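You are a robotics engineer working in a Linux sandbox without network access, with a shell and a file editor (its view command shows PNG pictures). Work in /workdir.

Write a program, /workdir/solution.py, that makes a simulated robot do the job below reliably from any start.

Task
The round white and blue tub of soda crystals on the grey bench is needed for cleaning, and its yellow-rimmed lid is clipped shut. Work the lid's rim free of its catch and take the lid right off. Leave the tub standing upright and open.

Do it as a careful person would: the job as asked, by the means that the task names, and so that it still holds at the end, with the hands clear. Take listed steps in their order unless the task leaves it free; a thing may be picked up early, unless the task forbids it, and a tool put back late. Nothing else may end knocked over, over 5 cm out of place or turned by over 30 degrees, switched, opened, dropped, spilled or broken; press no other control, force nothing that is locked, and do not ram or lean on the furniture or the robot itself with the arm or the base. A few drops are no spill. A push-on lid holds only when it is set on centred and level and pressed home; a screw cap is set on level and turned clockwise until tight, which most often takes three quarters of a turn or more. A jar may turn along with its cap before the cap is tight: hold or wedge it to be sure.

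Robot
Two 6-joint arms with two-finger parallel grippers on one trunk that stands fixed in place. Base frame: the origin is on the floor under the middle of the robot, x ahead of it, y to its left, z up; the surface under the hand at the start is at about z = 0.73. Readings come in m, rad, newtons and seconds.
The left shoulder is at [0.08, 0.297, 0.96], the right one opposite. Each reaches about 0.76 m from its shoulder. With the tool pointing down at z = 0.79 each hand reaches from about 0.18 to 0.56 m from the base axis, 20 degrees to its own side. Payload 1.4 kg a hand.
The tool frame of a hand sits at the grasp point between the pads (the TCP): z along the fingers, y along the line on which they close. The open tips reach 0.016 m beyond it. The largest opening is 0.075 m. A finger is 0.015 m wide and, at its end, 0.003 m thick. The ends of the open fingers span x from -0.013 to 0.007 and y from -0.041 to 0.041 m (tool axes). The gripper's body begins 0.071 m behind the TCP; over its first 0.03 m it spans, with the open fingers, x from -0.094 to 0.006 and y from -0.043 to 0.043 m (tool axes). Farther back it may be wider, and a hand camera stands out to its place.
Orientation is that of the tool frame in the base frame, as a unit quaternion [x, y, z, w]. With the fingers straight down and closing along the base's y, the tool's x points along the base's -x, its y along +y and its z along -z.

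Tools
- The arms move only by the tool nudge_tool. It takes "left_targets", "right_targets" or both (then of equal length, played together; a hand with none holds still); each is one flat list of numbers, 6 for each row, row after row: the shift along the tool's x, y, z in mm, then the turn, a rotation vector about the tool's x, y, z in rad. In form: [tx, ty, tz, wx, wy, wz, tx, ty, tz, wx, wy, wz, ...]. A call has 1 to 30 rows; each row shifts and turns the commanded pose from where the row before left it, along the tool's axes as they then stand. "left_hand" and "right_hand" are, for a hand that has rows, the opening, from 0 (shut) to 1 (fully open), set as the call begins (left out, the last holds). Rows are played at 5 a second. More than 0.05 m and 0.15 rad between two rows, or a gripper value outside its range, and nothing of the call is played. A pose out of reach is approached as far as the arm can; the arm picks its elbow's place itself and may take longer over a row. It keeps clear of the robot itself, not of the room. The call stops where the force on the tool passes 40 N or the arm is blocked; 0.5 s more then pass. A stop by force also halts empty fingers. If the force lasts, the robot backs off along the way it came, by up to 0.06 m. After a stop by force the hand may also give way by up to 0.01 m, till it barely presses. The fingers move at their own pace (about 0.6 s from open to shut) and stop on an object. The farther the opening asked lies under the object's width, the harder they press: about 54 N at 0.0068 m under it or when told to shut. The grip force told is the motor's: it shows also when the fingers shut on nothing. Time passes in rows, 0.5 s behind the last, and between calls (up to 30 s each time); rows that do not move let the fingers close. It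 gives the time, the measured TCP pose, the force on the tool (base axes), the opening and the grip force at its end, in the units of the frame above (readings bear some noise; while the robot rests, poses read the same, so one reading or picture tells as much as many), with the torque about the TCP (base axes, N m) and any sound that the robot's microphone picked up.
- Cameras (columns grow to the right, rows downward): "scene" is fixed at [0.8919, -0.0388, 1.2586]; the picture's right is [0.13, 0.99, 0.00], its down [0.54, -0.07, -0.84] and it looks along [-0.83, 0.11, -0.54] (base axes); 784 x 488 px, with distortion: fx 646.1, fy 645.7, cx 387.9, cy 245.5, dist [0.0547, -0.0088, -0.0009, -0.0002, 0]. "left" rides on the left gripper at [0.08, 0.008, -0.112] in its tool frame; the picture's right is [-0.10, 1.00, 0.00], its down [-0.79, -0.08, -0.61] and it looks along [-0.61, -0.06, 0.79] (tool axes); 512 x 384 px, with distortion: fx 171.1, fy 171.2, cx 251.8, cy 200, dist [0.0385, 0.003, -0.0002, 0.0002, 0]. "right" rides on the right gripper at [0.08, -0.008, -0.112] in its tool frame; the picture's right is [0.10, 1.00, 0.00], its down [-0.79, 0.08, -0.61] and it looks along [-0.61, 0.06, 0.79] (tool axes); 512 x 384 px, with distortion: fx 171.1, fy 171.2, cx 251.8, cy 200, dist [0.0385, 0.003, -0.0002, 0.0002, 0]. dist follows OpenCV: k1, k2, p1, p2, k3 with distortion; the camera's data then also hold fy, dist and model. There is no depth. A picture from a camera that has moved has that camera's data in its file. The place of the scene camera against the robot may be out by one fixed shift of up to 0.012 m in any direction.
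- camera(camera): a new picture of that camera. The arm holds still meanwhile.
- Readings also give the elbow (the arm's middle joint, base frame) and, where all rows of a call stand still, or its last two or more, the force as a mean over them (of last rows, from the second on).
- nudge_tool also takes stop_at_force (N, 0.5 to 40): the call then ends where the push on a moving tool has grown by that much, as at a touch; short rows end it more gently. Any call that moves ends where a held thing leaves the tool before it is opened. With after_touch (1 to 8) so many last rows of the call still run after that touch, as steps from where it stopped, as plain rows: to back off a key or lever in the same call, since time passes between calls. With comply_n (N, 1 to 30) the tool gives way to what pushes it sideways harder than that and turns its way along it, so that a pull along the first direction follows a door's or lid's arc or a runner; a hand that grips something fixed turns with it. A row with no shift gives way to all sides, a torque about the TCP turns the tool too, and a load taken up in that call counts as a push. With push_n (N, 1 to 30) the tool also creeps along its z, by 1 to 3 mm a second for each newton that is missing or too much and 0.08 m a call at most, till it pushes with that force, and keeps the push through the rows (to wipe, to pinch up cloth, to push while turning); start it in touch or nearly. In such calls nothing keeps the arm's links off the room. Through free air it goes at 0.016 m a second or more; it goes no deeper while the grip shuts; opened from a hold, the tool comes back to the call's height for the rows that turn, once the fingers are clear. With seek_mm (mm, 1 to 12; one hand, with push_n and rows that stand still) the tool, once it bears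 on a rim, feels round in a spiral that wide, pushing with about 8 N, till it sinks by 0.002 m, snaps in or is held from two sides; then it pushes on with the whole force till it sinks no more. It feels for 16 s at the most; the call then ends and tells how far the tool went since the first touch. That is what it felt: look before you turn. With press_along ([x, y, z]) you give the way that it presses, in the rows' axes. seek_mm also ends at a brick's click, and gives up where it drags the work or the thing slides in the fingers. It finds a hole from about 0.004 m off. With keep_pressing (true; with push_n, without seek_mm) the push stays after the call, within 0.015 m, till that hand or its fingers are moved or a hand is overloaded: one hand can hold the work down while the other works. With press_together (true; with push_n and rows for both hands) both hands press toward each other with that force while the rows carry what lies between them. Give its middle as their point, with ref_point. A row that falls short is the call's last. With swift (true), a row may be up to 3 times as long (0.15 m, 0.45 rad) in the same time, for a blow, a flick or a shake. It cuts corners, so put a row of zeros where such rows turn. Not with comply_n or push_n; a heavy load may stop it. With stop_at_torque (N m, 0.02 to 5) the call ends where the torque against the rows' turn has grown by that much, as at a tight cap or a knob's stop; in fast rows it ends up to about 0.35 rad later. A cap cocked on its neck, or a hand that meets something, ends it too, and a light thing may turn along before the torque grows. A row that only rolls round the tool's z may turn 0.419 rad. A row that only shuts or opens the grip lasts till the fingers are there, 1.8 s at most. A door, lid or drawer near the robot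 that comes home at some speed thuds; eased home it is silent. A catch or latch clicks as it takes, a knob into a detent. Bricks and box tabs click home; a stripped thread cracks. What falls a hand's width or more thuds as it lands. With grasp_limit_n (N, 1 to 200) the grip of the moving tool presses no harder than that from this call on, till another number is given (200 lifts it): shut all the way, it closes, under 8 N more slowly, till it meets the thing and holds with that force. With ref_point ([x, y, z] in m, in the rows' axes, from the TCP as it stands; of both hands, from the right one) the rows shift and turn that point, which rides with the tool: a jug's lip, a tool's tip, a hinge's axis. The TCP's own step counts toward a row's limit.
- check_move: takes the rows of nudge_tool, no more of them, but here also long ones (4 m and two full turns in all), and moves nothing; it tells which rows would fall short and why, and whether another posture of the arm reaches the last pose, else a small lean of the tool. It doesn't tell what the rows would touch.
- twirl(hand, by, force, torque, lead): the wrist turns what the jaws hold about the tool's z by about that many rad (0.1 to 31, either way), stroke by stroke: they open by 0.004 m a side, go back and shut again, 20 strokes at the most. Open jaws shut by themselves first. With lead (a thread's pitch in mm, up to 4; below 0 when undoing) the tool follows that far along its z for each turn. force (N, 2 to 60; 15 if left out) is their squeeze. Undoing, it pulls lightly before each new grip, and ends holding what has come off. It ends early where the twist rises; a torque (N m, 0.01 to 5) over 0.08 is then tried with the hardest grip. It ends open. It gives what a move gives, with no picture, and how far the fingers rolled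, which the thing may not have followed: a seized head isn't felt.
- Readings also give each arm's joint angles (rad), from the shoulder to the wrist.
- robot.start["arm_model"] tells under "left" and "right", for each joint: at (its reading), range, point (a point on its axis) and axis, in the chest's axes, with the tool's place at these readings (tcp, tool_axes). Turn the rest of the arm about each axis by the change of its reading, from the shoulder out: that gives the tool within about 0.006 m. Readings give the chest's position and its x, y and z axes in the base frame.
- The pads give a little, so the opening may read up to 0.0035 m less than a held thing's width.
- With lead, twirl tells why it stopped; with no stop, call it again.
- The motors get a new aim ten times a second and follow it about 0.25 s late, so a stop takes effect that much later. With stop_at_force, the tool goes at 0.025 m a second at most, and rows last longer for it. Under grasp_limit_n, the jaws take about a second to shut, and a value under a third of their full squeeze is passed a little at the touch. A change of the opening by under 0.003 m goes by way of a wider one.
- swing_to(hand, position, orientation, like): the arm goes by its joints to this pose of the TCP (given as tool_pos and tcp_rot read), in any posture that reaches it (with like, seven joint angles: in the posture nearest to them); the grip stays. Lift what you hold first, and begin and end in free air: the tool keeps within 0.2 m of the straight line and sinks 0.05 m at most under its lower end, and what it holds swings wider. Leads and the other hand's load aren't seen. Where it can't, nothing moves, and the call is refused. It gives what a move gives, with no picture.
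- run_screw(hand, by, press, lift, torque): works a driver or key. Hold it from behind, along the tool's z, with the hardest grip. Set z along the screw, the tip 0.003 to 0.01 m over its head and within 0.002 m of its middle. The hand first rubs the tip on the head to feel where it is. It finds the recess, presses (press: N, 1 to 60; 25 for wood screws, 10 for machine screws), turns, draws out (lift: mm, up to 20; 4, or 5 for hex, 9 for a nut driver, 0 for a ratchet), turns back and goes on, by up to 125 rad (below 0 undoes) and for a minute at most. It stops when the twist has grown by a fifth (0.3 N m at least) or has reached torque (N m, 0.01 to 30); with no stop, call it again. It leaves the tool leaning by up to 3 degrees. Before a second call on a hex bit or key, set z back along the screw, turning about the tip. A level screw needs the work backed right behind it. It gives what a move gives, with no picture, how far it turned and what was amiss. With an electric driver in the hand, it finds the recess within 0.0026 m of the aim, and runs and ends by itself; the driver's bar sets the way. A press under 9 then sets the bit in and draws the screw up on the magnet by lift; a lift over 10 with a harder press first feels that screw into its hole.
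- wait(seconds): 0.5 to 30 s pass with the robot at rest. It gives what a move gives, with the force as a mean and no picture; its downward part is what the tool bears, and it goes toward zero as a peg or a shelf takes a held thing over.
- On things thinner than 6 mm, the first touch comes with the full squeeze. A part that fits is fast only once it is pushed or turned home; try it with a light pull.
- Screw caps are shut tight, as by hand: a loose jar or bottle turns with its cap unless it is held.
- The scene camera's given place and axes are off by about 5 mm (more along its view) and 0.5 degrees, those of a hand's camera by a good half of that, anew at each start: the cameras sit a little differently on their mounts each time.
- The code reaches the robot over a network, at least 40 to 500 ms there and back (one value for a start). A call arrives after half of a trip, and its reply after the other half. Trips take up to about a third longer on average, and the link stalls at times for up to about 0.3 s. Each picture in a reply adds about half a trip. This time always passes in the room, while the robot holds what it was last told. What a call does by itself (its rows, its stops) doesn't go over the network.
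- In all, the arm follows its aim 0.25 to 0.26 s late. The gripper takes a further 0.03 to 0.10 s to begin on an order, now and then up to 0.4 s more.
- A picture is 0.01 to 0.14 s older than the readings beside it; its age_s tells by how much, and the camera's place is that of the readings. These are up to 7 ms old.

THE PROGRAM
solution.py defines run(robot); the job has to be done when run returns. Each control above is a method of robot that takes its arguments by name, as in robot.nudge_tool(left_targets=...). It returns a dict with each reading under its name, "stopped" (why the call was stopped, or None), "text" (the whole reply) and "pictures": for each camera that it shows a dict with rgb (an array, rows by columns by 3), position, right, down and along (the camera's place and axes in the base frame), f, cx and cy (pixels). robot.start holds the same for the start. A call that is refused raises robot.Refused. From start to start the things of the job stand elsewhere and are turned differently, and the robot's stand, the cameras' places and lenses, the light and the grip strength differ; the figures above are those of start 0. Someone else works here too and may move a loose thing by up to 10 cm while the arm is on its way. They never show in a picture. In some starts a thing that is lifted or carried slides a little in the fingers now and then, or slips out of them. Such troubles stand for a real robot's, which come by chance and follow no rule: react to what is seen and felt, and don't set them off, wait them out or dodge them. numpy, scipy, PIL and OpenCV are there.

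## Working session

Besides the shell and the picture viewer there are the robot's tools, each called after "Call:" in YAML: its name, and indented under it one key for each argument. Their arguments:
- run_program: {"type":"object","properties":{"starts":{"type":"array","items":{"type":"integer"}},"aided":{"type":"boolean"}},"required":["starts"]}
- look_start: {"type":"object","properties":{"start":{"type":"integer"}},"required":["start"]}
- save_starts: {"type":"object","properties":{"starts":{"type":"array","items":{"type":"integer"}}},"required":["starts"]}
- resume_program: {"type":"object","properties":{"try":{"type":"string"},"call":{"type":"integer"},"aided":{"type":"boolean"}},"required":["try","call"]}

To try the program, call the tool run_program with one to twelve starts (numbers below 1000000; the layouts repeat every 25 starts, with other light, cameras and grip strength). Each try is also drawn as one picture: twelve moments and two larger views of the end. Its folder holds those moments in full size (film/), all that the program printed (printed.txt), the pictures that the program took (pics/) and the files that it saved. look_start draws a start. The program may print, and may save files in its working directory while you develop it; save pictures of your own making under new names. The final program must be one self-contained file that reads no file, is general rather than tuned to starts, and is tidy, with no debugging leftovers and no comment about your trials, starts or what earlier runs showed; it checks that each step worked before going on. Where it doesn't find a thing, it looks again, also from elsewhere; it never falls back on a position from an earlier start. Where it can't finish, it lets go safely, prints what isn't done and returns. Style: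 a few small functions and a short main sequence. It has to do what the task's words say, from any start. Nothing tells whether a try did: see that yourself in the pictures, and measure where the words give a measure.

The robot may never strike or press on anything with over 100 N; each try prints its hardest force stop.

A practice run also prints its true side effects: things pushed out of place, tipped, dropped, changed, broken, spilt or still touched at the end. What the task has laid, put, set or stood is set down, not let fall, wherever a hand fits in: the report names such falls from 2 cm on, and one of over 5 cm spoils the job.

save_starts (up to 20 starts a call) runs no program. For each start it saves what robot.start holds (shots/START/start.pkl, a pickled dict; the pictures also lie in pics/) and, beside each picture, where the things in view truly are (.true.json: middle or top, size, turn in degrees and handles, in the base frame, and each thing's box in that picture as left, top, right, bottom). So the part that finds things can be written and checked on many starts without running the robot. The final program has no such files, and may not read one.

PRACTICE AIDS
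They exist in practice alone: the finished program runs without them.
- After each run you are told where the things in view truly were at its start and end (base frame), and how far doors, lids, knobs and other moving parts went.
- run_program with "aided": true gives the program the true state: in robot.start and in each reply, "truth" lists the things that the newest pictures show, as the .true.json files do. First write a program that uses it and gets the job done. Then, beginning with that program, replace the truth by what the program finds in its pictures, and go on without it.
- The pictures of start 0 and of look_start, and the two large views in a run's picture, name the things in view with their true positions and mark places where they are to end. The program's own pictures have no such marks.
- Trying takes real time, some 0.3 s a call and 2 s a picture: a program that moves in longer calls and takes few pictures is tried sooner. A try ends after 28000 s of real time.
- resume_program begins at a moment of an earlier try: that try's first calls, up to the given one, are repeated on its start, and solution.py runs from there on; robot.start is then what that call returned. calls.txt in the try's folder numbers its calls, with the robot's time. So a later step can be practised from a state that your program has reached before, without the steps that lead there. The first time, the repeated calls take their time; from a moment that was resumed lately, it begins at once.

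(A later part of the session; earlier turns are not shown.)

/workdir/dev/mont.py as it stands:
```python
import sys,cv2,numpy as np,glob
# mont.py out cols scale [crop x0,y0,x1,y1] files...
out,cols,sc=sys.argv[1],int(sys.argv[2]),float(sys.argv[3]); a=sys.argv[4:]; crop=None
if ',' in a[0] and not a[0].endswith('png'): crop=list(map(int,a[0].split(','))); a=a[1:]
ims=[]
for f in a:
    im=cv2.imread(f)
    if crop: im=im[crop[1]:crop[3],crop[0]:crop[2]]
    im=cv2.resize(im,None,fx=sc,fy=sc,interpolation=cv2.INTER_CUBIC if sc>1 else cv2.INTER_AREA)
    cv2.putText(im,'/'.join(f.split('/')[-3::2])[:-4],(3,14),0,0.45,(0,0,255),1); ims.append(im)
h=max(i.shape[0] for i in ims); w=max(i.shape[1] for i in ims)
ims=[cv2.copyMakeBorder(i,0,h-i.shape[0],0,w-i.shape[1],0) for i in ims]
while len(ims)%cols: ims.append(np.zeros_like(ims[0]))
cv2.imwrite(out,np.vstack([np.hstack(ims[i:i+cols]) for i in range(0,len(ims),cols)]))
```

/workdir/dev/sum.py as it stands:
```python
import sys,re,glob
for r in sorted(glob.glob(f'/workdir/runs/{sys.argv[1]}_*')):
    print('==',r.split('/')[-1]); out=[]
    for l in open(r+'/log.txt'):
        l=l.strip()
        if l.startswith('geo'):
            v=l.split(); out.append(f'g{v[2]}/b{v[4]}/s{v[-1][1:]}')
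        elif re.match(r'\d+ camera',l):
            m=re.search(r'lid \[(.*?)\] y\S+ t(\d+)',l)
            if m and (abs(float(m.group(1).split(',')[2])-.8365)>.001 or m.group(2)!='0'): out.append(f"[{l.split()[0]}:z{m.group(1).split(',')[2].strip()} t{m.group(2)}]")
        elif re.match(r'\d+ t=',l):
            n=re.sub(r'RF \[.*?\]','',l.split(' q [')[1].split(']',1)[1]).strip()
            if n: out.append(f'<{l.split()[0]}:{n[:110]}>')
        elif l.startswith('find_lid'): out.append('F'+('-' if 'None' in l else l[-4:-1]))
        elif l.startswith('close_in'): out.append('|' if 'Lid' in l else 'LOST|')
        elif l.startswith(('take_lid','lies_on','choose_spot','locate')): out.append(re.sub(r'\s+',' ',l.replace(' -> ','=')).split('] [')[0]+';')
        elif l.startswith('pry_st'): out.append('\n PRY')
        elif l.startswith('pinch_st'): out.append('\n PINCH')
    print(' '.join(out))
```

Call:
run_program:
  starts: [122,100,108,110,116,118]
  aided: true

```text
start 122: the program ran to its end; ended at 103 s after 116 calls; force stops 0; side effects: none; picture: runs/031_start122/film.png
truly, at the start (base frame, m): soda crystals tub middle [0.404, 0.008, 0.784], turned -58.0 degrees; lid middle [0.404, 0.008, 0.836], turned -58.0 degrees; aluminium blank middle [0.574, -0.168, 0.771], turned -90.0 degrees; aluminium blank middle [0.574, -0.253, 0.771], turned -90.0 degrees; aluminium blank middle [0.624, -0.168, 0.771], turned -90.0 degrees; blank rack middle [0.599, -0.21, 0.741], turned -90.0 degrees; light switch middle [0.478, -0.405, 0.782], turned to 60.0 degrees (shut 0.0, open 60.0); main switch middle [0.552, -0.408, 0.795], turned to 90.0 degrees (shut 0.0, open 90.0); milled heart middle [0.6, 0.028, 0.743], turned -93.0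 degrees; parts tray middle [0.599, 0.03, 0.739], turned -89.0 degrees; vice switch middle [0.478, -0.475, 0.782], turned to 0.0 degrees (shut 0.0, open 60.0); milled heart middle [0.6, 0.094, 0.743], turned -86.0 degrees; chip brush middle [0.579, 0.3, 0.738], turned -86.0 degrees; program switch middle [0.478, -0.55, 0.782], turned to 0.0 degrees (shut 0.0, open 60.0)
truly, at the end (base frame, m): soda crystals tub middle [0.407, 0.002, 0.784], turned -60.0 degrees; lid middle [0.367, -0.273, 0.735], turned -43.0 degrees; light switch middle [0.478, -0.405, 0.782], turned to 60.0 degrees (shut 0.0, open 60.0); vice switch middle [0.478, -0.475, 0.782], turned to 0.0 degrees (shut 0.0, open 60.0); main switch middle [0.552, -0.408, 0.795], turned to 90.0 degrees (shut 0.0, open 90.0); program switch middle [0.478, -0.55, 0.782], turned to 0.0 degrees (shut 0.0, open 60.0); aluminium blank middle [0.574, -0.168, 0.771], turned -90.0 degrees; aluminium blank middle [0.574, -0.253, 0.771], turned -90.0 degrees; aluminium blank middle [0.624, -0.168, 0.771], turned -90.0 degrees; blank rack middle [0.599, -0.21, 0.741], turned -90.0 degrees; table button middle [0.479, -0.622, 0.775], slid to -0.0 (shut 0.0, open 0.004); reset button middle [0.479, -0.667, 0.775], slid to -0.0 (shut 0.0, open 0.004); milled heart middle [0.6, 0.028, 0.743], turned -93.0 degrees; parts tray middle [0.599, 0.03, 0.739], turned -89.0 degrees
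truly, parts that move: light switch turns from 0 (shut) to 60 (open) degrees: 60 at the start, 60 to 60 on the way, 60 at the end; main switch turns from 0 (shut) to 90 (open) degrees: 90 at the start, 90 to 90 on the way, 90 at the end; vice switch turns from 0 (shut) to 60 (open) degrees: 0 at the start, 0 to 0 on the way, 0 at the end; program switch turns from 0 (shut) to 60 (open) degrees: 0 at the start, 0 to 0 on the way, 0 at the end; table button slides from 0 (shut) to 4 (open) mm: -0 at the start, -0 to -0 on the way, -0 at the end; reset button slides from 0 (shut) to 4 (open) mm: -0 at the start, -0 to -0 on the way, -0 at the end
The tub is open and its lid lies on the bench.

start 100: the program ran to its end; ended at 90 s after 76 calls; force stops 1, the hardest at 40 N; side effects: none; picture: runs/031_start100/film.png
truly, at the start (base frame, m): soda crystals tub middle [0.454, 0.066, 0.784], turned -94.0 degrees; lid middle [0.454, 0.066, 0.836], turned -94.0 degrees; chip brush middle [0.557, 0.15, 0.738], turned -86.0 degrees; milled heart middle [0.578, -0.056, 0.743], turned -86.0 degrees; milled heart middle [0.578, -0.122, 0.743], turned -93.0 degrees; parts tray middle [0.577, -0.12, 0.739], turned -89.0 degrees; aluminium blank middle [0.552, -0.318, 0.771], turned -90.0 degrees
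truly, at the end (base frame, m): soda crystals tub middle [0.457, 0.059, 0.784], turned -94.0 degrees; lid middle [0.398, -0.143, 0.735], turned -75.0 degrees; light switch middle [0.428, -0.555, 0.782], turned to 60.0 degrees (shut 0.0, open 60.0); milled heart middle [0.578, -0.056, 0.743], turned -86.0 degrees; aluminium blank middle [0.552, -0.403, 0.771], turned -90.0 degrees; aluminium blank middle [0.552, -0.318, 0.771], turned -90.0 degrees; main switch middle [0.502, -0.558, 0.795], turned to 90.0 degrees (shut 0.0, open 90.0); milled heart middle [0.578, -0.122, 0.743], turned -93.0 degrees; parts tray middle [0.577, -0.12, 0.739], turned -89.0 degrees; vice switch middle [0.428, -0.625, 0.782], turned to 0.0 degrees (shut 0.0, open 60.0); aluminium blank middle [0.602, -0.318, 0.771], turned -90.0 degrees; blank rack middle [0.577, -0.36, 0.741], turned -90.0 degrees; chip brush middle [0.557, 0.15, 0.738], turned -86.0 degrees; program switch middle [0.428, -0.7, 0.782], turned to 0.0 degrees (shut 0.0, open 60.0)
truly, parts that move: light switch turns from 0 (shut) to 60 (open) degrees: 60 at the start, 60 to 60 on the way, 60 at the end; main switch turns from 0 (shut) to 90 (open) degrees: 90 at the start, 90 to 90 on the way, 90 at the end; vice switch turns from 0 (shut) to 60 (open) degrees: 0 at the start, 0 to 0 on the way, 0 at the end; program switch turns from 0 (shut) to 60 (open) degrees: 0 at the start, 0 to 0 on the way, 0 at the end
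The tub is open and its lid lies on the bench.

start 108: the program ran to its end; ended at 87 s after 55 calls; force stops 0; side effects: none; picture: runs/031_start108/film.png
truly, at the start (base frame, m): soda crystals tub middle [0.642, 0.013, 0.784], turned 137.0 degrees; lid middle [0.642, 0.013, 0.836], turned 137.0 degrees; aluminium blank middle [0.557, -0.235, 0.771], turned -135.0 degrees; light switch middle [0.405, -0.412, 0.782], turned to 60.0 degrees (shut 0.0, open 60.0); vice switch middle [0.356, -0.462, 0.782], turned to 0.0 degrees (shut 0.0, open 60.0); aluminium blank middle [0.617, -0.175, 0.771], turned -135.0 degrees
truly, at the end (base frame, m): soda crystals tub middle [0.644, 0.01, 0.784], turned 136.0 degrees; light switch middle [0.405, -0.412, 0.782], turned to 60.0 degrees (shut 0.0, open 60.0); vice switch middle [0.356, -0.462, 0.782], turned to 0.0 degrees (shut 0.0, open 60.0); lid middle [0.681, 0.175, 0.735], turned -178.0 degrees; program switch middle [0.303, -0.515, 0.782], turned to 0.0 degrees (shut 0.0, open 60.0); main switch middle [0.455, -0.467, 0.795], turned to 90.0 degrees (shut 0.0, open 90.0); table button middle [0.253, -0.567, 0.775], slid to -0.0 (shut 0.0, open 0.004); reset button middle [0.221, -0.598, 0.775], slid to -0.0 (shut 0.0, open 0.004); aluminium blank middle [0.557, -0.235, 0.771], turned -135.0 degrees; stop button middle [0.189, -0.63, 0.775], slid to -0.0 (shut 0.0, open 0.004); milled heart middle [0.82, -0.008, 0.743], turned -131.0 degrees; milled heart middle [0.774, -0.055, 0.743], turned -138.0 degrees; parts tray middle [0.774, -0.053, 0.739], turned -134.0 degrees; start button middle [0.157, -0.662, 0.775], slid to -0.0 (shut 0.0, open 0.004); emergency stop middle [0.211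, -0.708, 0.807], slid to 0.0 (shut 0.0, open 0.008); blank rack middle [0.605, -0.223, 0.741], turned -135.0 degrees
truly, parts that move: light switch turns from 0 (shut) to 60 (open) degrees: 60 at the start, 60 to 60 on the way, 60 at the end; vice switch turns from 0 (shut) to 60 (open) degrees: 0 at the start, 0 to 0 on the way, 0 at the end; main switch turns from 0 (shut) to 90 (open) degrees: 90 at the start, 90 to 90 on the way, 90 at the end; program switch turns from 0 (shut) to 60 (open) degrees: 0 at the start, 0 to 0 on the way, 0 at the end; table button slides from 0 (shut) to 4 (open) mm: -0 at the start, -0 to -0 on the way, -0 at the end; reset button slides from 0 (shut) to 4 (open) mm: -0 at the start, -0 to -0 on the way, -0 at the end; stop button slides from 0 (shut) to 4 (open) mm: -0 at the start, -0 to -0 on the way, -0 at the end; start button slides from 0 (shut) to 4 (open) mm: -0 at the start, -0 to -0 on the way, -0 at the end
The tub is open and its lid lies on the bench.

start 110: the program ran to its end; ended at 86 s after 55 calls; force stops 0; side effects: none; picture: runs/031_start110/film.png
truly, at the start (base frame, m): soda crystals tub middle [0.624, 0.184, 0.784], turned -62.0 degrees; lid middle [0.624, 0.184, 0.836], turned -62.0 degrees; aluminium blank middle [0.541, -0.251, 0.771], turned -135.0 degrees; aluminium blank middle [0.601, -0.191, 0.771], turned -135.0 degrees; blank rack middle [0.588, -0.239, 0.741], turned -135.0 degrees; light switch middle [0.405, -0.412, 0.782], turned to 60.0 degrees (shut 0.0, open 60.0); aluminium blank middle [0.636, -0.227, 0.771], turned -135.0 degrees
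truly, at the end (base frame, m): soda crystals tub middle [0.633, 0.177, 0.784], turned -60.0 degrees; light switch middle [0.405, -0.412, 0.782], turned to 60.0 degrees (shut 0.0, open 60.0); vice switch middle [0.356, -0.462, 0.782], turned to 0.0 degrees (shut 0.0, open 60.0); lid middle [0.576, 0.018, 0.735], turned -46.0 degrees; program switch middle [0.303, -0.515, 0.782], turned to 0.0 degrees (shut 0.0, open 60.0); main switch middle [0.455, -0.467, 0.795], turned to 90.0 degrees (shut 0.0, open 90.0); table button middle [0.253, -0.567, 0.775], slid to -0.0 (shut 0.0, open 0.004); reset button middle [0.221, -0.598, 0.775], slid to -0.0 (shut 0.0, open 0.004); aluminium blank middle [0.541, -0.251, 0.771], turned -135.0 degrees; aluminium blank middle [0.601, -0.191, 0.771], turned -135.0 degrees; stop button middle [0.189, -0.63, 0.775], slid to -0.0 (shut 0.0, open 0.004); milled heart middle [0.757, -0.071, 0.743], turned -138.0 degrees; aluminium blank middle [0.636, -0.227, 0.771], turned -135.0 degrees; parts tray middle [0.758, -0.069, 0.739], turned -134.0 degrees; blank rack middle [0.588, -0.239, 0.741], turned -135.0 degrees; milled heart middle [0.804, -0.024, 0.743], turned -131.0 degrees
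truly, parts that move: light switch turns from 0 (shut) to 60 (open) degrees: 60 at the start, 60 to 60 on the way, 60 at the end; vice switch turns from 0 (shut) to 60 (open) degrees: 0 at the start, 0 to 0 on the way, 0 at the end; main switch turns from 0 (shut) to 90 (open) degrees: 90 at the start, 90 to 90 on the way, 90 at the end; program switch turns from 0 (shut) to 60 (open) degrees: 0 at the start, 0 to 0 on the way, 0 at the end; table button slides from 0 (shut) to 4 (open) mm: -0 at the start, -0 to -0 on the way, -0 at the end; reset button slides from 0 (shut) to 4 (open) mm: -0 at the start, -0 to -0 on the way, -0 at the end; stop button slides from 0 (shut) to 4 (open) mm: -0 at the start, -0 to -0 on the way, -0 at the end
The tub is open and its lid lies on the bench.

start 116: the program ran to its end; ended at 100 s after 55 calls; force stops 0; side effects: none; picture: runs/031_start116/film.png
truly, at the start (base frame, m): soda crystals tub middle [0.496, 0.03, 0.784], turned -169.0 degrees; aluminium blank middle [0.495, -0.297, 0.771], turned -135.0 degrees; light switch middle [0.37, -0.448, 0.782], turned to 60.0 degrees (shut 0.0, open 60.0); lid middle [0.496, 0.03, 0.836], turned -169.0 degrees; aluminium blank middle [0.555, -0.237, 0.771], turned -135.0 degrees; blank rack middle [0.542, -0.285, 0.741], turned -135.0 degrees; main switch middle [0.42, -0.502, 0.795], turned to 90.0 degrees (shut 0.0, open 90.0); aluminium blank middle [0.59, -0.273, 0.771], turned -135.0 degrees; vice switch middle [0.32, -0.497, 0.782], turned to 0.0 degrees (shut 0.0, open 60.0); milled heart middle [0.711, -0.117, 0.743], turned -138.0 degrees; parts tray middle [0.712, -0.115, 0.739], turned -134.0 degrees
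truly, at the end (base frame, m): soda crystals tub middle [0.498, 0.026, 0.784], turned -170.0 degrees; lid middle [0.42, -0.144, 0.735], turned -141.0 degrees; light switch middle [0.37, -0.448, 0.782], turned to 60.0 degrees (shut 0.0, open 60.0); vice switch middle [0.32, -0.497, 0.782], turned to 0.0 degrees (shut 0.0, open 60.0); main switch middle [0.42, -0.502, 0.795], turned to 90.0 degrees (shut 0.0, open 90.0); program switch middle [0.267, -0.55, 0.782], turned to 0.0 degrees (shut 0.0, open 60.0); aluminium blank middle [0.495, -0.297, 0.771], turned -135.0 degrees; aluminium blank middle [0.555, -0.237, 0.771], turned -135.0 degrees; table button middle [0.217, -0.602, 0.775], slid to -0.0 (shut 0.0, open 0.004); blank rack middle [0.542, -0.285, 0.741], turned -135.0 degrees; aluminium blank middle [0.59, -0.273, 0.771], turned -135.0 degrees; reset button middle [0.186, -0.634, 0.775], slid to -0.0 (shut 0.0, open 0.004); stop button middle [0.154, -0.666, 0.775], slid to -0.0 (shut 0.0, open 0.004); milled heart middle [0.711, -0.117, 0.743], turned -138.0 degrees; parts tray middle [0.712, -0.115, 0.739], turned -134.0 degrees
truly, parts that move: light switch turns from 0 (shut) to 60 (open) degrees: 60 at the start, 60 to 60 on the way, 60 at the end; main switch turns from 0 (shut) to 90 (open) degrees: 90 at the start, 90 to 90 on the way, 90 at the end; vice switch turns from 0 (shut) to 60 (open) degrees: 0 at the start, 0 to 0 on the way, 0 at the end; program switch turns from 0 (shut) to 60 (open) degrees: 0 at the start, 0 to 0 on the way, 0 at the end; table button slides from 0 (shut) to 4 (open) mm: -0 at the start, -0 to -0 on the way, -0 at the end; reset button slides from 0 (shut) to 4 (open) mm: -0 at the start, -0 to -0 on the way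, -0 at the end; stop button slides from 0 (shut) to 4 (open) mm: -0 at the start, -0 to -0 on the way, -0 at the end
The tub is open and its lid lies on the bench.

start 118: the program ran to its end; ended at 82 s after 55 calls; force stops 0; side effects: none; picture: runs/031_start118/film.png
truly, at the start (base frame, m): soda crystals tub middle [0.581, -0.021, 0.784], turned 60.0 degrees; aluminium blank middle [0.502, -0.29, 0.771], turned -135.0 degrees; aluminium blank middle [0.563, -0.229, 0.771], turned -135.0 degrees; lid middle [0.581, -0.021, 0.836], turned 60.0 degrees; light switch middle [0.441, -0.377, 0.782], turned to 60.0 degrees (shut 0.0, open 60.0); blank rack middle [0.55, -0.277, 0.741], turned -135.0 degrees; aluminium blank middle [0.598, -0.265, 0.771], turned -135.0 degrees; vice switch middle [0.391, -0.427, 0.782], turned to 0.0 degrees (shut 0.0, open 60.0); main switch middle [0.491, -0.431, 0.795], turned to 90.0 degrees (shut 0.0, open 90.0); program switch middle [0.338, -0.48, 0.782], turned to 0.0 degrees (shut 0.0, open 60.0); milled heart middle [0.719, -0.109, 0.743], turned -138.0 degrees; parts tray middle [0.72, -0.107, 0.739], turned -134.0 degrees
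truly, at the end (base frame, m): soda crystals tub middle [0.583, -0.025, 0.784], turned 59.0 degrees; vice switch middle [0.391, -0.427, 0.782], turned to 0.0 degrees (shut 0.0, open 60.0); program switch middle [0.338, -0.48, 0.782], turned to 0.0 degrees (shut 0.0, open 60.0); light switch middle [0.441, -0.377, 0.782], turned to 60.0 degrees (shut 0.0, open 60.0); lid middle [0.422, -0.079, 0.735], turned 76.0 degrees; main switch middle [0.491, -0.431, 0.795], turned to 90.0 degrees (shut 0.0, open 90.0); table button middle [0.288, -0.531, 0.775], slid to -0.0 (shut 0.0, open 0.004); aluminium blank middle [0.502, -0.29, 0.771], turned -135.0 degrees; reset button middle [0.256, -0.563, 0.775], slid to -0.0 (shut 0.0, open 0.004); stop button middle [0.224, -0.595, 0.775], slid to -0.0 (shut 0.0, open 0.004); aluminium blank middle [0.563, -0.229, 0.771], turned -135.0 degrees; blank rack middle [0.55, -0.277, 0.741], turned -135.0 degrees; start button middle [0.193, -0.627, 0.775], slid to -0.0 (shut 0.0, open 0.004); emergency stop middle [0.246, -0.673, 0.807], slid to 0.0 (shut 0.0, open 0.008); aluminium blank middle [0.598, -0.265, 0.771], turned -135.0 degrees; milled heart middle [0.719, -0.109, 0.743], turned -138.0 degrees
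truly, parts that move: light switch turns from 0 (shut) to 60 (open) degrees: 60 at the start, 60 to 60 on the way, 60 at the end; vice switch turns from 0 (shut) to 60 (open) degrees: 0 at the start, 0 to 0 on the way, 0 at the end; main switch turns from 0 (shut) to 90 (open) degrees: 90 at the start, 90 to 90 on the way, 90 at the end; program switch turns from 0 (shut) to 60 (open) degrees: 0 at the start, 0 to 0 on the way, 0 at the end; table button slides from 0 (shut) to 4 (open) mm: -0 at the start, -0 to -0 on the way, -0 at the end; reset button slides from 0 (shut) to 4 (open) mm: -0 at the start, -0 to -0 on the way, -0 at the end; stop button slides from 0 (shut) to 4 (open) mm: -0 at the start, -0 to -0 on the way, -0 at the end; start button slides from 0 (shut) to 4 (open) mm: -0 at the start, -0 to -0 on the way, -0 at the end
The tub is open and its lid lies on the bench.
```

```bash
cd /workdir && python3 dev/sum.py 031; grep -c check runs/031*/log.txt
```

```text
== 031_start100
F.77 locate=Lid([459.9 76.9 847. ; 
 PRY F.72 g32.4/b21.8/s.84 g9.2/b22.7/s.71 | F.71 g31.2/b14.3/s.95 g8.5/b14.6/s.97 | <18:heard: pop> choose_spot=[ 386.8 -140.8 730. ]; 
 PINCH F.74 g34.4/b-2.4/s.95 g8.5/b0.6/s.96 | g0.9/b0.2/s.90 [58:z0.838 t0] g2.0/b0.4/s.80 [60:z0.868 t0] take_lid=True; [63:z0.879 t35] [65:z0.777 t35] [67:z0.764 t30] [69:z0.735 t0] <70:stopped in row 9 (left hand): the force on the tool passed its limit at 40 N (the readings are from after the > [71:z0.735 t0] [73:z0.735 t0] [76:z0.735 t0] F.97 lies_on_bench=True;
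== 031_start108
F.82 locate=Lid([632. 22.6 850.1; 
 PRY F.74 g29.6/b15.5/s.70 g9.3/b22.5/s.64 | F.66 g32.4/b10.1/s.97 g9.7/b12.5/s.99 | <18:heard: pop> choose_spot=[695.4 175.2 730. ]; 
 PINCH F.73 g36.2/b-1.3/s.92 g10.0/b0.6/s.97 | g-2.0/b2.8/s.95 [37:z0.841 t4] g-0.9/b0.4/s.84 [39:z0.869 t4] take_lid=True; [42:z0.911 t29] [44:z0.807 t30] [46:z0.766 t30] [48:z0.763 t29] [50:z0.74 t5] [52:z0.735 t0] [55:z0.735 t0] F.77 lies_on_bench=True;
== 031_start110
F.92 locate=Lid([616. 151.8 829.5; 
 PRY F.77 g28.1/b15.7/s.72 g7.5/b19.1/s.70 | F.71 g35.2/b9.5/s.96 g12.8/b14.1/s.98 | <18:heard: pop> choose_spot=[570.1 16.5 730. ]; 
 PINCH F.83 g31.3/b-0.6/s.97 g10.0/b0.5/s.97 | g4.7/b0.3/s.93 [37:z0.841 t5] g6.0/b0.3/s.82 [39:z0.87 t5] take_lid=True; [42:z0.886 t33] [44:z0.785 t33] [46:z0.764 t30] <47:left hand out of reach, approached as far as the arm can: row 1 (row 1: the arm can't take that pose from this> [48:z0.762 t28] [50:z0.735 t0] [52:z0.735 t0] [55:z0.735 t0] F.96 lies_on_bench=True;
== 031_start116
F.77 locate=Lid([502.7 35.2 840.7; 
 PRY F.79 g32.6/b19.4/s.85 g7.9/b21.0/s.78 | F.73 g38.0/b14.3/s.97 g6.7/b15.2/s.98 | <18:heard: pop> choose_spot=[ 401.7 -144.4 730. ]; 
 PINCH F.76 g36.3/b3.1/s.97 g8.1/b0.3/s.97 | g1.0/b0.4/s.96 [37:z0.838 t1] g1.2/b0.7/s.83 [39:z0.869 t1] take_lid=True; [42:z0.875 t39] [44:z0.772 t39] [46:z0.766 t33] <47:left hand out of reach, approached as far as the arm can: row 1 (row 1: the arm can't take that pose from this> [48:z0.764 t30] [50:z0.735 t0] [52:z0.735 t0] [55:z0.735 t0] F.92 lies_on_bench=True;
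== 031_start118
F.76 locate=Lid([586.9 -19.1 838.9; 
 PRY F.70 g31.9/b20.9/s.82 g7.0/b23.6/s.71 | F.73 g33.9/b11.4/s.97 g8.3/b13.3/s.94 | <18:heard: pop> choose_spot=[438. -82.7 730. ]; 
 PINCH F.76 g32.4/b1.1/s.97 g8.4/b0.2/s.97 | g0.2/b0.7/s.97 [37:z0.841 t5] g0.7/b0.4/s.89 [39:z0.868 t5] take_lid=True; [42:z0.907 t29] [44:z0.804 t30] [46:z0.764 t31] [48:z0.762 t29] [50:z0.738 t3] [52:z0.735 t0] [55:z0.735 t0] F.97 lies_on_bench=True;
== 031_start122
F.83 locate=Lid([407.4 6.9 840.9; 
 PRY F.70 g36.1/b22.3/s.85 g8.8/b22.6/s.83 | F.66 g28.4/b12.2/s.86 g8.1/b11.1/s.84 | <18:heard: pop> choose_spot=[ 365.7 -267.4 730. ]; 
 PINCH F.68 g31.6/b-2.2/s.97 g8.3/b1.9/s.97 | g-1.0/b-0.2/s.85 [98:z0.838 t1] g-5.7/b0.8/s.70 [100:z0.87 t2] take_lid=True; [103:z0.892 t32] [105:z0.791 t33] [107:z0.764 t31] [109:z0.76 t26] [111:z0.737 t2] [113:z0.735 t0] [116:z0.735 t0] F.94 lies_on_bench=True;
runs/031_start100/log.txt:22
runs/031_start108/log.txt:1
runs/031_start110/log.txt:1
runs/031_start116/log.txt:1
runs/031_start118/log.txt:1
runs/031_start122/log.txt:62
```

```bash
cd /workdir; for s in 100 110 116; do echo == $s; sed -n '/take_lid ->/,/lay_lid/p' runs/031_start$s/log.txt | sed 's/tub \[[^]]*\] y[^ ]* t[0-9]* //' | cut -c1-330; done; echo; for r in runs/028_* runs/029_* runs/031_*; do echo $r $(grep -B1 'take_lid -> True' $r/log.txt | head -1 | sed 's/.*rows//; s/F.*//') $(sed -n '/take_lid -> True/,$p' $r/log.txt | sed -n '4,5p' | sed 's/.*rows//; s/F \[.*//; s/.* lid //'); done
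```

```text
== 100
  take_lid -> True
62 t=72.5 l 12 rows [343.2 -86.3 933.9] F [-1.7, 2.0, -4.4] w 0.0084 q [ 0.81  0.22  2.2  -0.24  1.47  1.5 ]
63 camera left lid [0.387, -0.126, 0.879] y-81 t35
64 t=74.8 l 6 rows [343.8 -87.4 832.6] F [1.3, -0.9, 2.6] w 0.0084 q [ 0.82  0.53  2.29 -0.63  1.48  1.51]
65 camera left lid [0.388, -0.126, 0.777] y-80 t35
66 t=77.1 l 7 rows [350.3 -96.1 813.7] F [-3.3, 3.5, 5.6] w 0.0084 q [ 0.81  0.67  2.28 -0.83  1.46  1.5 ]
67 camera left lid [0.398, -0.138, 0.764] y-80 t30
68 t=78.7 l 3 rows [346.5 -92.5 802.7] F [-1.3, 1.8, 2.8] w 0.0185 q [ 0.81  0.68  2.28 -0.8   1.46  1.5 ]
69 camera left lid [0.396, -0.139, 0.735] y-75 t0
70 t=81.6 l 9 rows [348.5 -92.9 765.5] F [1.0, 0.2, -1.4] w 0.0185 q [ 0.8   0.85  2.26 -0.99  1.44  1.51] stopped in row 9 (left hand): the force on the tool passed its limit at 40 N (the readings are from after the stop); the commanded pose is now the measured one
71 camera left lid [0.398, -0.143, 0.735] y-75 t0
72 t=83.7 l 5 rows [330.1 -68.5 764.3] F [-0.3, -1.1, -1.2] w 0.0182 q [ 0.79  0.82  2.39 -1.07  1.44  1.5 ]
73 camera left lid [0.398, -0.143, 0.735] y-75 t0
74 t=85.9 l 6 rows [331.3 -68.8 917.6] F [1.7, -0.4, -3.0] w 0.0185 q [ 0.79  0.21  2.36 -0.43  1.43  1.5 ]
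  lay_lid -> None
== 110
  take_lid -> True
41 t=67.9 l 11 rows [510.3  45.2 933.4] F [3.6, -0.9, -1.4] w 0.0084 q [ 0.4   0.35  2.03 -0.19  1.48  1.51]
42 camera left lid [0.564, 0.023, 0.886] y-51 t33
43 t=70.1 l 6 rows [509.3  46.5 831.9] F [0.2, 0.3, 2.8] w 0.0084 q [ 0.4   0.62  2.13 -0.55  1.48  1.51]
44 camera left lid [0.562, 0.024, 0.785] y-51 t33
45 t=72.6 l 8 rows [515.9  43.5 806.3] F [-3.7, 1.4, 5.1] w 0.0084 q [ 0.4   0.74  2.12 -0.71  1.48  1.51]
46 camera left lid [0.571, 0.02, 0.764] y-51 t30
47 t=74.3 l 3 rows [517.   43.6 808.8] F [-0.4, -0.9, -0.1] w 0.0185 q [ 0.4   0.74  2.12 -0.72  1.48  1.51] left hand out of reach, approached as far as the arm can: row 1 (row 1: the arm can't take that pose from this posture; short by 0.0 m and 0.052 rad)
48 camera left lid [0.571, 0.02, 0.762] y-50 t28
49 t=77.5 l 11 rows [513.4  43.8 753.9] F [-6.2, 4.0, 10.7] w 0.018 q [ 0.39  0.96  2.11 -0.97  1.46  1.52]
50 camera left lid [0.576, 0.018, 0.735] y-46 t0
51 t=79.6 l 6 rows [494.3  56.9 754.7] F [4.6, -2.2, -0.7] w 0.018 q [ 0.39  0.93  2.22 -1.07  1.47  1.51]
52 camera left lid [0.576, 0.018, 0.735] y-46 t0
53 t=81.7 l 6 rows [478.3  64.  902.7] F [0.9, 0.0, -3.4] w 0.0185 q [ 0.39  0.31  2.25 -0.37  1.48  1.5 ]
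  lay_lid -> None
== 116
  take_lid -> True
41 t=77.2 l 13 rows [358.3 -92.  936.1] F [3.5, -2.6, -1.6] w 0.0084 q [ 0.8   0.26  2.14 -0.22  1.48  1.51]
42 camera left lid [0.403, -0.121, 0.875] y-138 t39
43 t=80.0 l 6 rows [355.6 -93.6 832.1] F [-1.0, 0.3, -0.1] w 0.0084 q [ 0.8   0.57  2.24 -0.62  1.48  1.51]
44 camera left lid [0.4, -0.123, 0.772] y-139 t39
45 t=82.9 l 7 rows [ 366.3 -102.1  819.5] F [-4.3, 4.3, 6.6] w 0.0084 q [ 0.79  0.68  2.23 -0.82  1.45  1.51]
46 camera left lid [0.414, -0.137, 0.766] y-139 t33
47 t=85.6 l 3 rows [ 366.1 -103.1  821.1] F [0.7, 0.3, 0.2] w 0.0183 q [ 0.8   0.68  2.23 -0.82  1.45  1.51] left hand out of reach, approached as far as the arm can: row 1 (row 1: the arm can't take that pose from this posture; short by 0.0 m and 0.087 rad)
48 camera left lid [0.414, -0.137, 0.764] y-139 t30
49 t=90.2 l 14 rows [365.4 -99.6 762.6] F [-5.1, 10.0, 15.1] w 0.018 q [ 0.78  0.96  2.21 -1.15  1.42  1.52]
50 camera left lid [0.42, -0.144, 0.735] y-141 t0
51 t=92.9 l 6 rows [355.1 -83.4 763.1] F [3.3, -3.8, 1.9] w 0.018 q [ 0.78  0.95  2.3  -1.25  1.46  1.51]
52 camera left lid [0.42, -0.144, 0.735] y-141 t0
53 t=95.7 l 6 rows [336.4 -61.5 896.6] F [3.4, -3.4, -2.1] w 0.0183 q [ 0.78  0.25  2.37 -0.44  1.47  1.5 ]
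  lay_lid -> None

runs/028_start21 [572.5 138.5 931.5] [452.6 -9.7 833.3] [0.498, -0.041, 0.79] y-117 t34
runs/029_start12 [653.6 144.7 931.9] [538.5 -3.8 833. ] [0.592, -0.031, 0.786] y-55 t32
runs/029_start22 [390.6 78.3 931.3] [301.3 -98.1 832. ] [0.335, -0.145, 0.792] y-36 t34
runs/029_start24 [ 626.5 -100.3 923.9] [558.7 39.3 833.1] [0.609, 0.016, 0.8] y-115 t31
runs/029_start3 [554.5 -75.2 926.5] [440.9 52.4 831.7] [0.487, 0.028, 0.794] y159 t37
runs/031_start100 [419.3 125.3 937. ] [343.8 -87.4 832.6] [0.388, -0.126, 0.777] y-80 t35
runs/031_start108 [614.9 61.8 918.1] [627.2 185. 831.7] [0.682, 0.176, 0.807] y-179 t30
runs/031_start110 [578.5 221. 932.3] [509.3 46.5 831.9] [0.562, 0.024, 0.785] y-51 t33
runs/031_start116 [472.4 89.3 931.7] [355.6 -93.6 832.1] [0.4, -0.123, 0.772] y-139 t39
runs/031_start118 [566.3 23.5 920.6] [387.8 -36. 831.7] [0.42, -0.077, 0.804] y72 t30
runs/031_start122 [393.2 72.8 930. ] [ 330.3 -208.9 833.2] [0.361, -0.26, 0.791] y-39 t33
```

View /workdir/runs/031_start118/film.png

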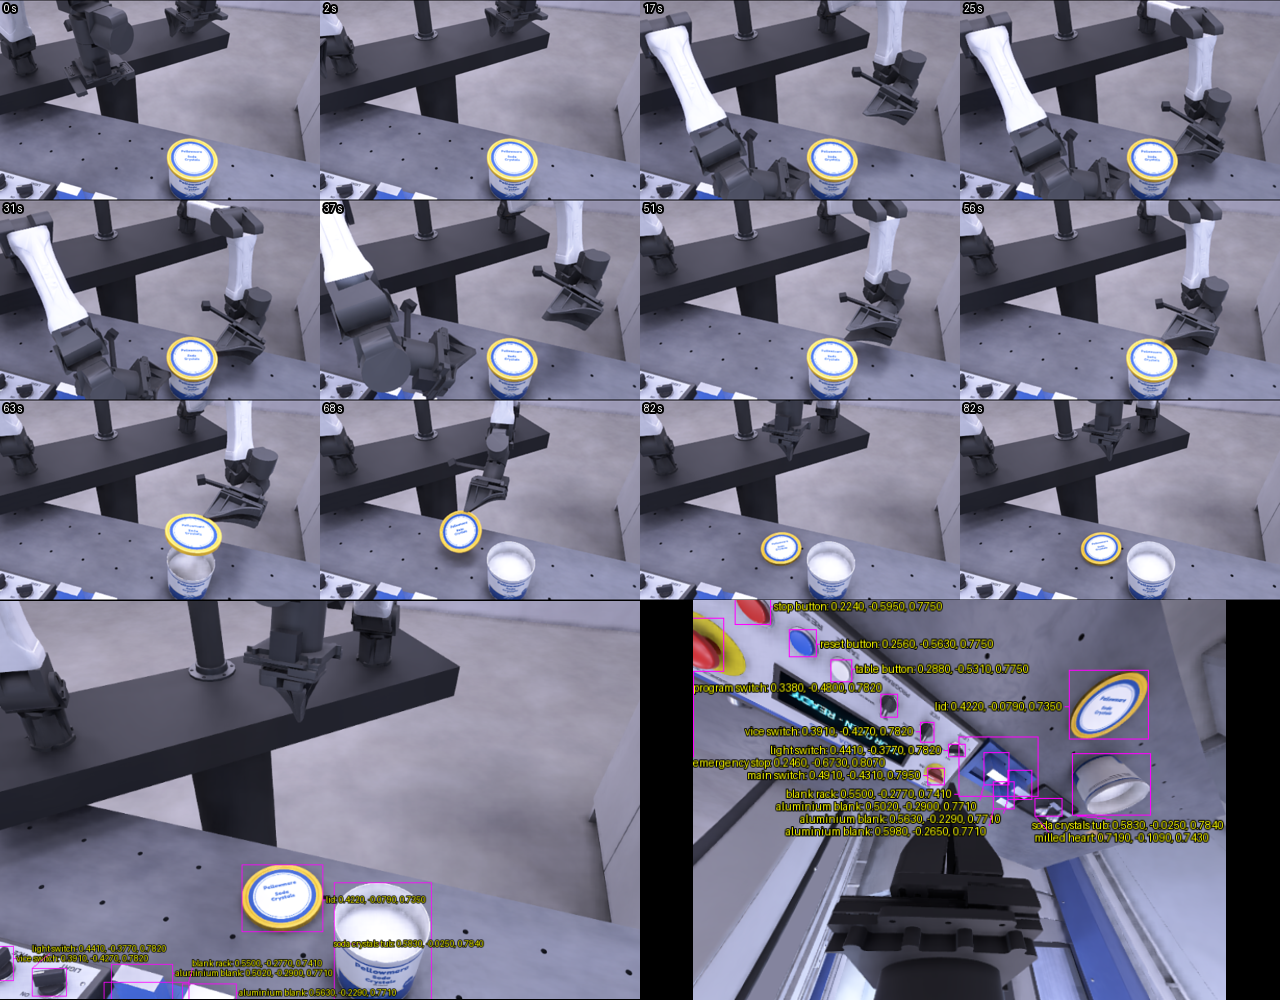

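```bash
cd /workdir && grep -h -B1 'lies_on_bench' runs/029*/log.txt runs/031*/log.txt | grep find_lid; python3 dev/mont.py dev/v.png 3 1 runs/031_start118/c055.jpg runs/031_start110/c055.jpg runs/031_start108/c055.jpg runs/029_start12/c054.jpg runs/031_start122/c116.jpg runs/029_start24/c054.jpg; python3 - <<'EOF'
import pickle,numpy as np
P=np.array([[*S['left_tool_pos'],*S['right_tool_pos']] for S in (pickle.load(open(f'/workdir/shots/{s}/start.pkl','rb')) for s in range(40))]); print(P.min(0),P.max(0))
EOF
```

```text
  find_lid -> Lid([607.4 -48.4 743.8] [-0.017  0.016] 0.94)
  find_lid -> Lid([ 325.5 -135.1  746.2] [-0.001  0.011] 0.97)
  find_lid -> Lid([607.1  22.3 740.2] [ 0.005 -0.005] 0.97)
  find_lid -> Lid([487.7  25.6 745.4] [-0.001 -0.004] 0.99)
  find_lid -> Lid([ 388.2 -153.2  759.6] [0.005 0.012] 0.97)
  find_lid -> Lid([650.  187.  717.3] [ 0.019 -0.008] 0.77)
  find_lid -> Lid([579.   13.2 752.7] [-0.025 -0.001] 0.96)
  find_lid -> Lid([ 417.9 -166.3  761.1] [-0.018  0.006] 0.92)
  find_lid -> Lid([422.4 -58.5 738.6] [-0.004 -0.001] 0.97)
  find_lid -> Lid([ 353.5 -265.9  742.9] [ 0.004 -0.   ] 0.94)
[ 0.2515  0.0349  0.9474  0.259  -0.3009  0.9481] [ 0.3888  0.2707  1.0223  0.3981 -0.0284  1.0183]
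```

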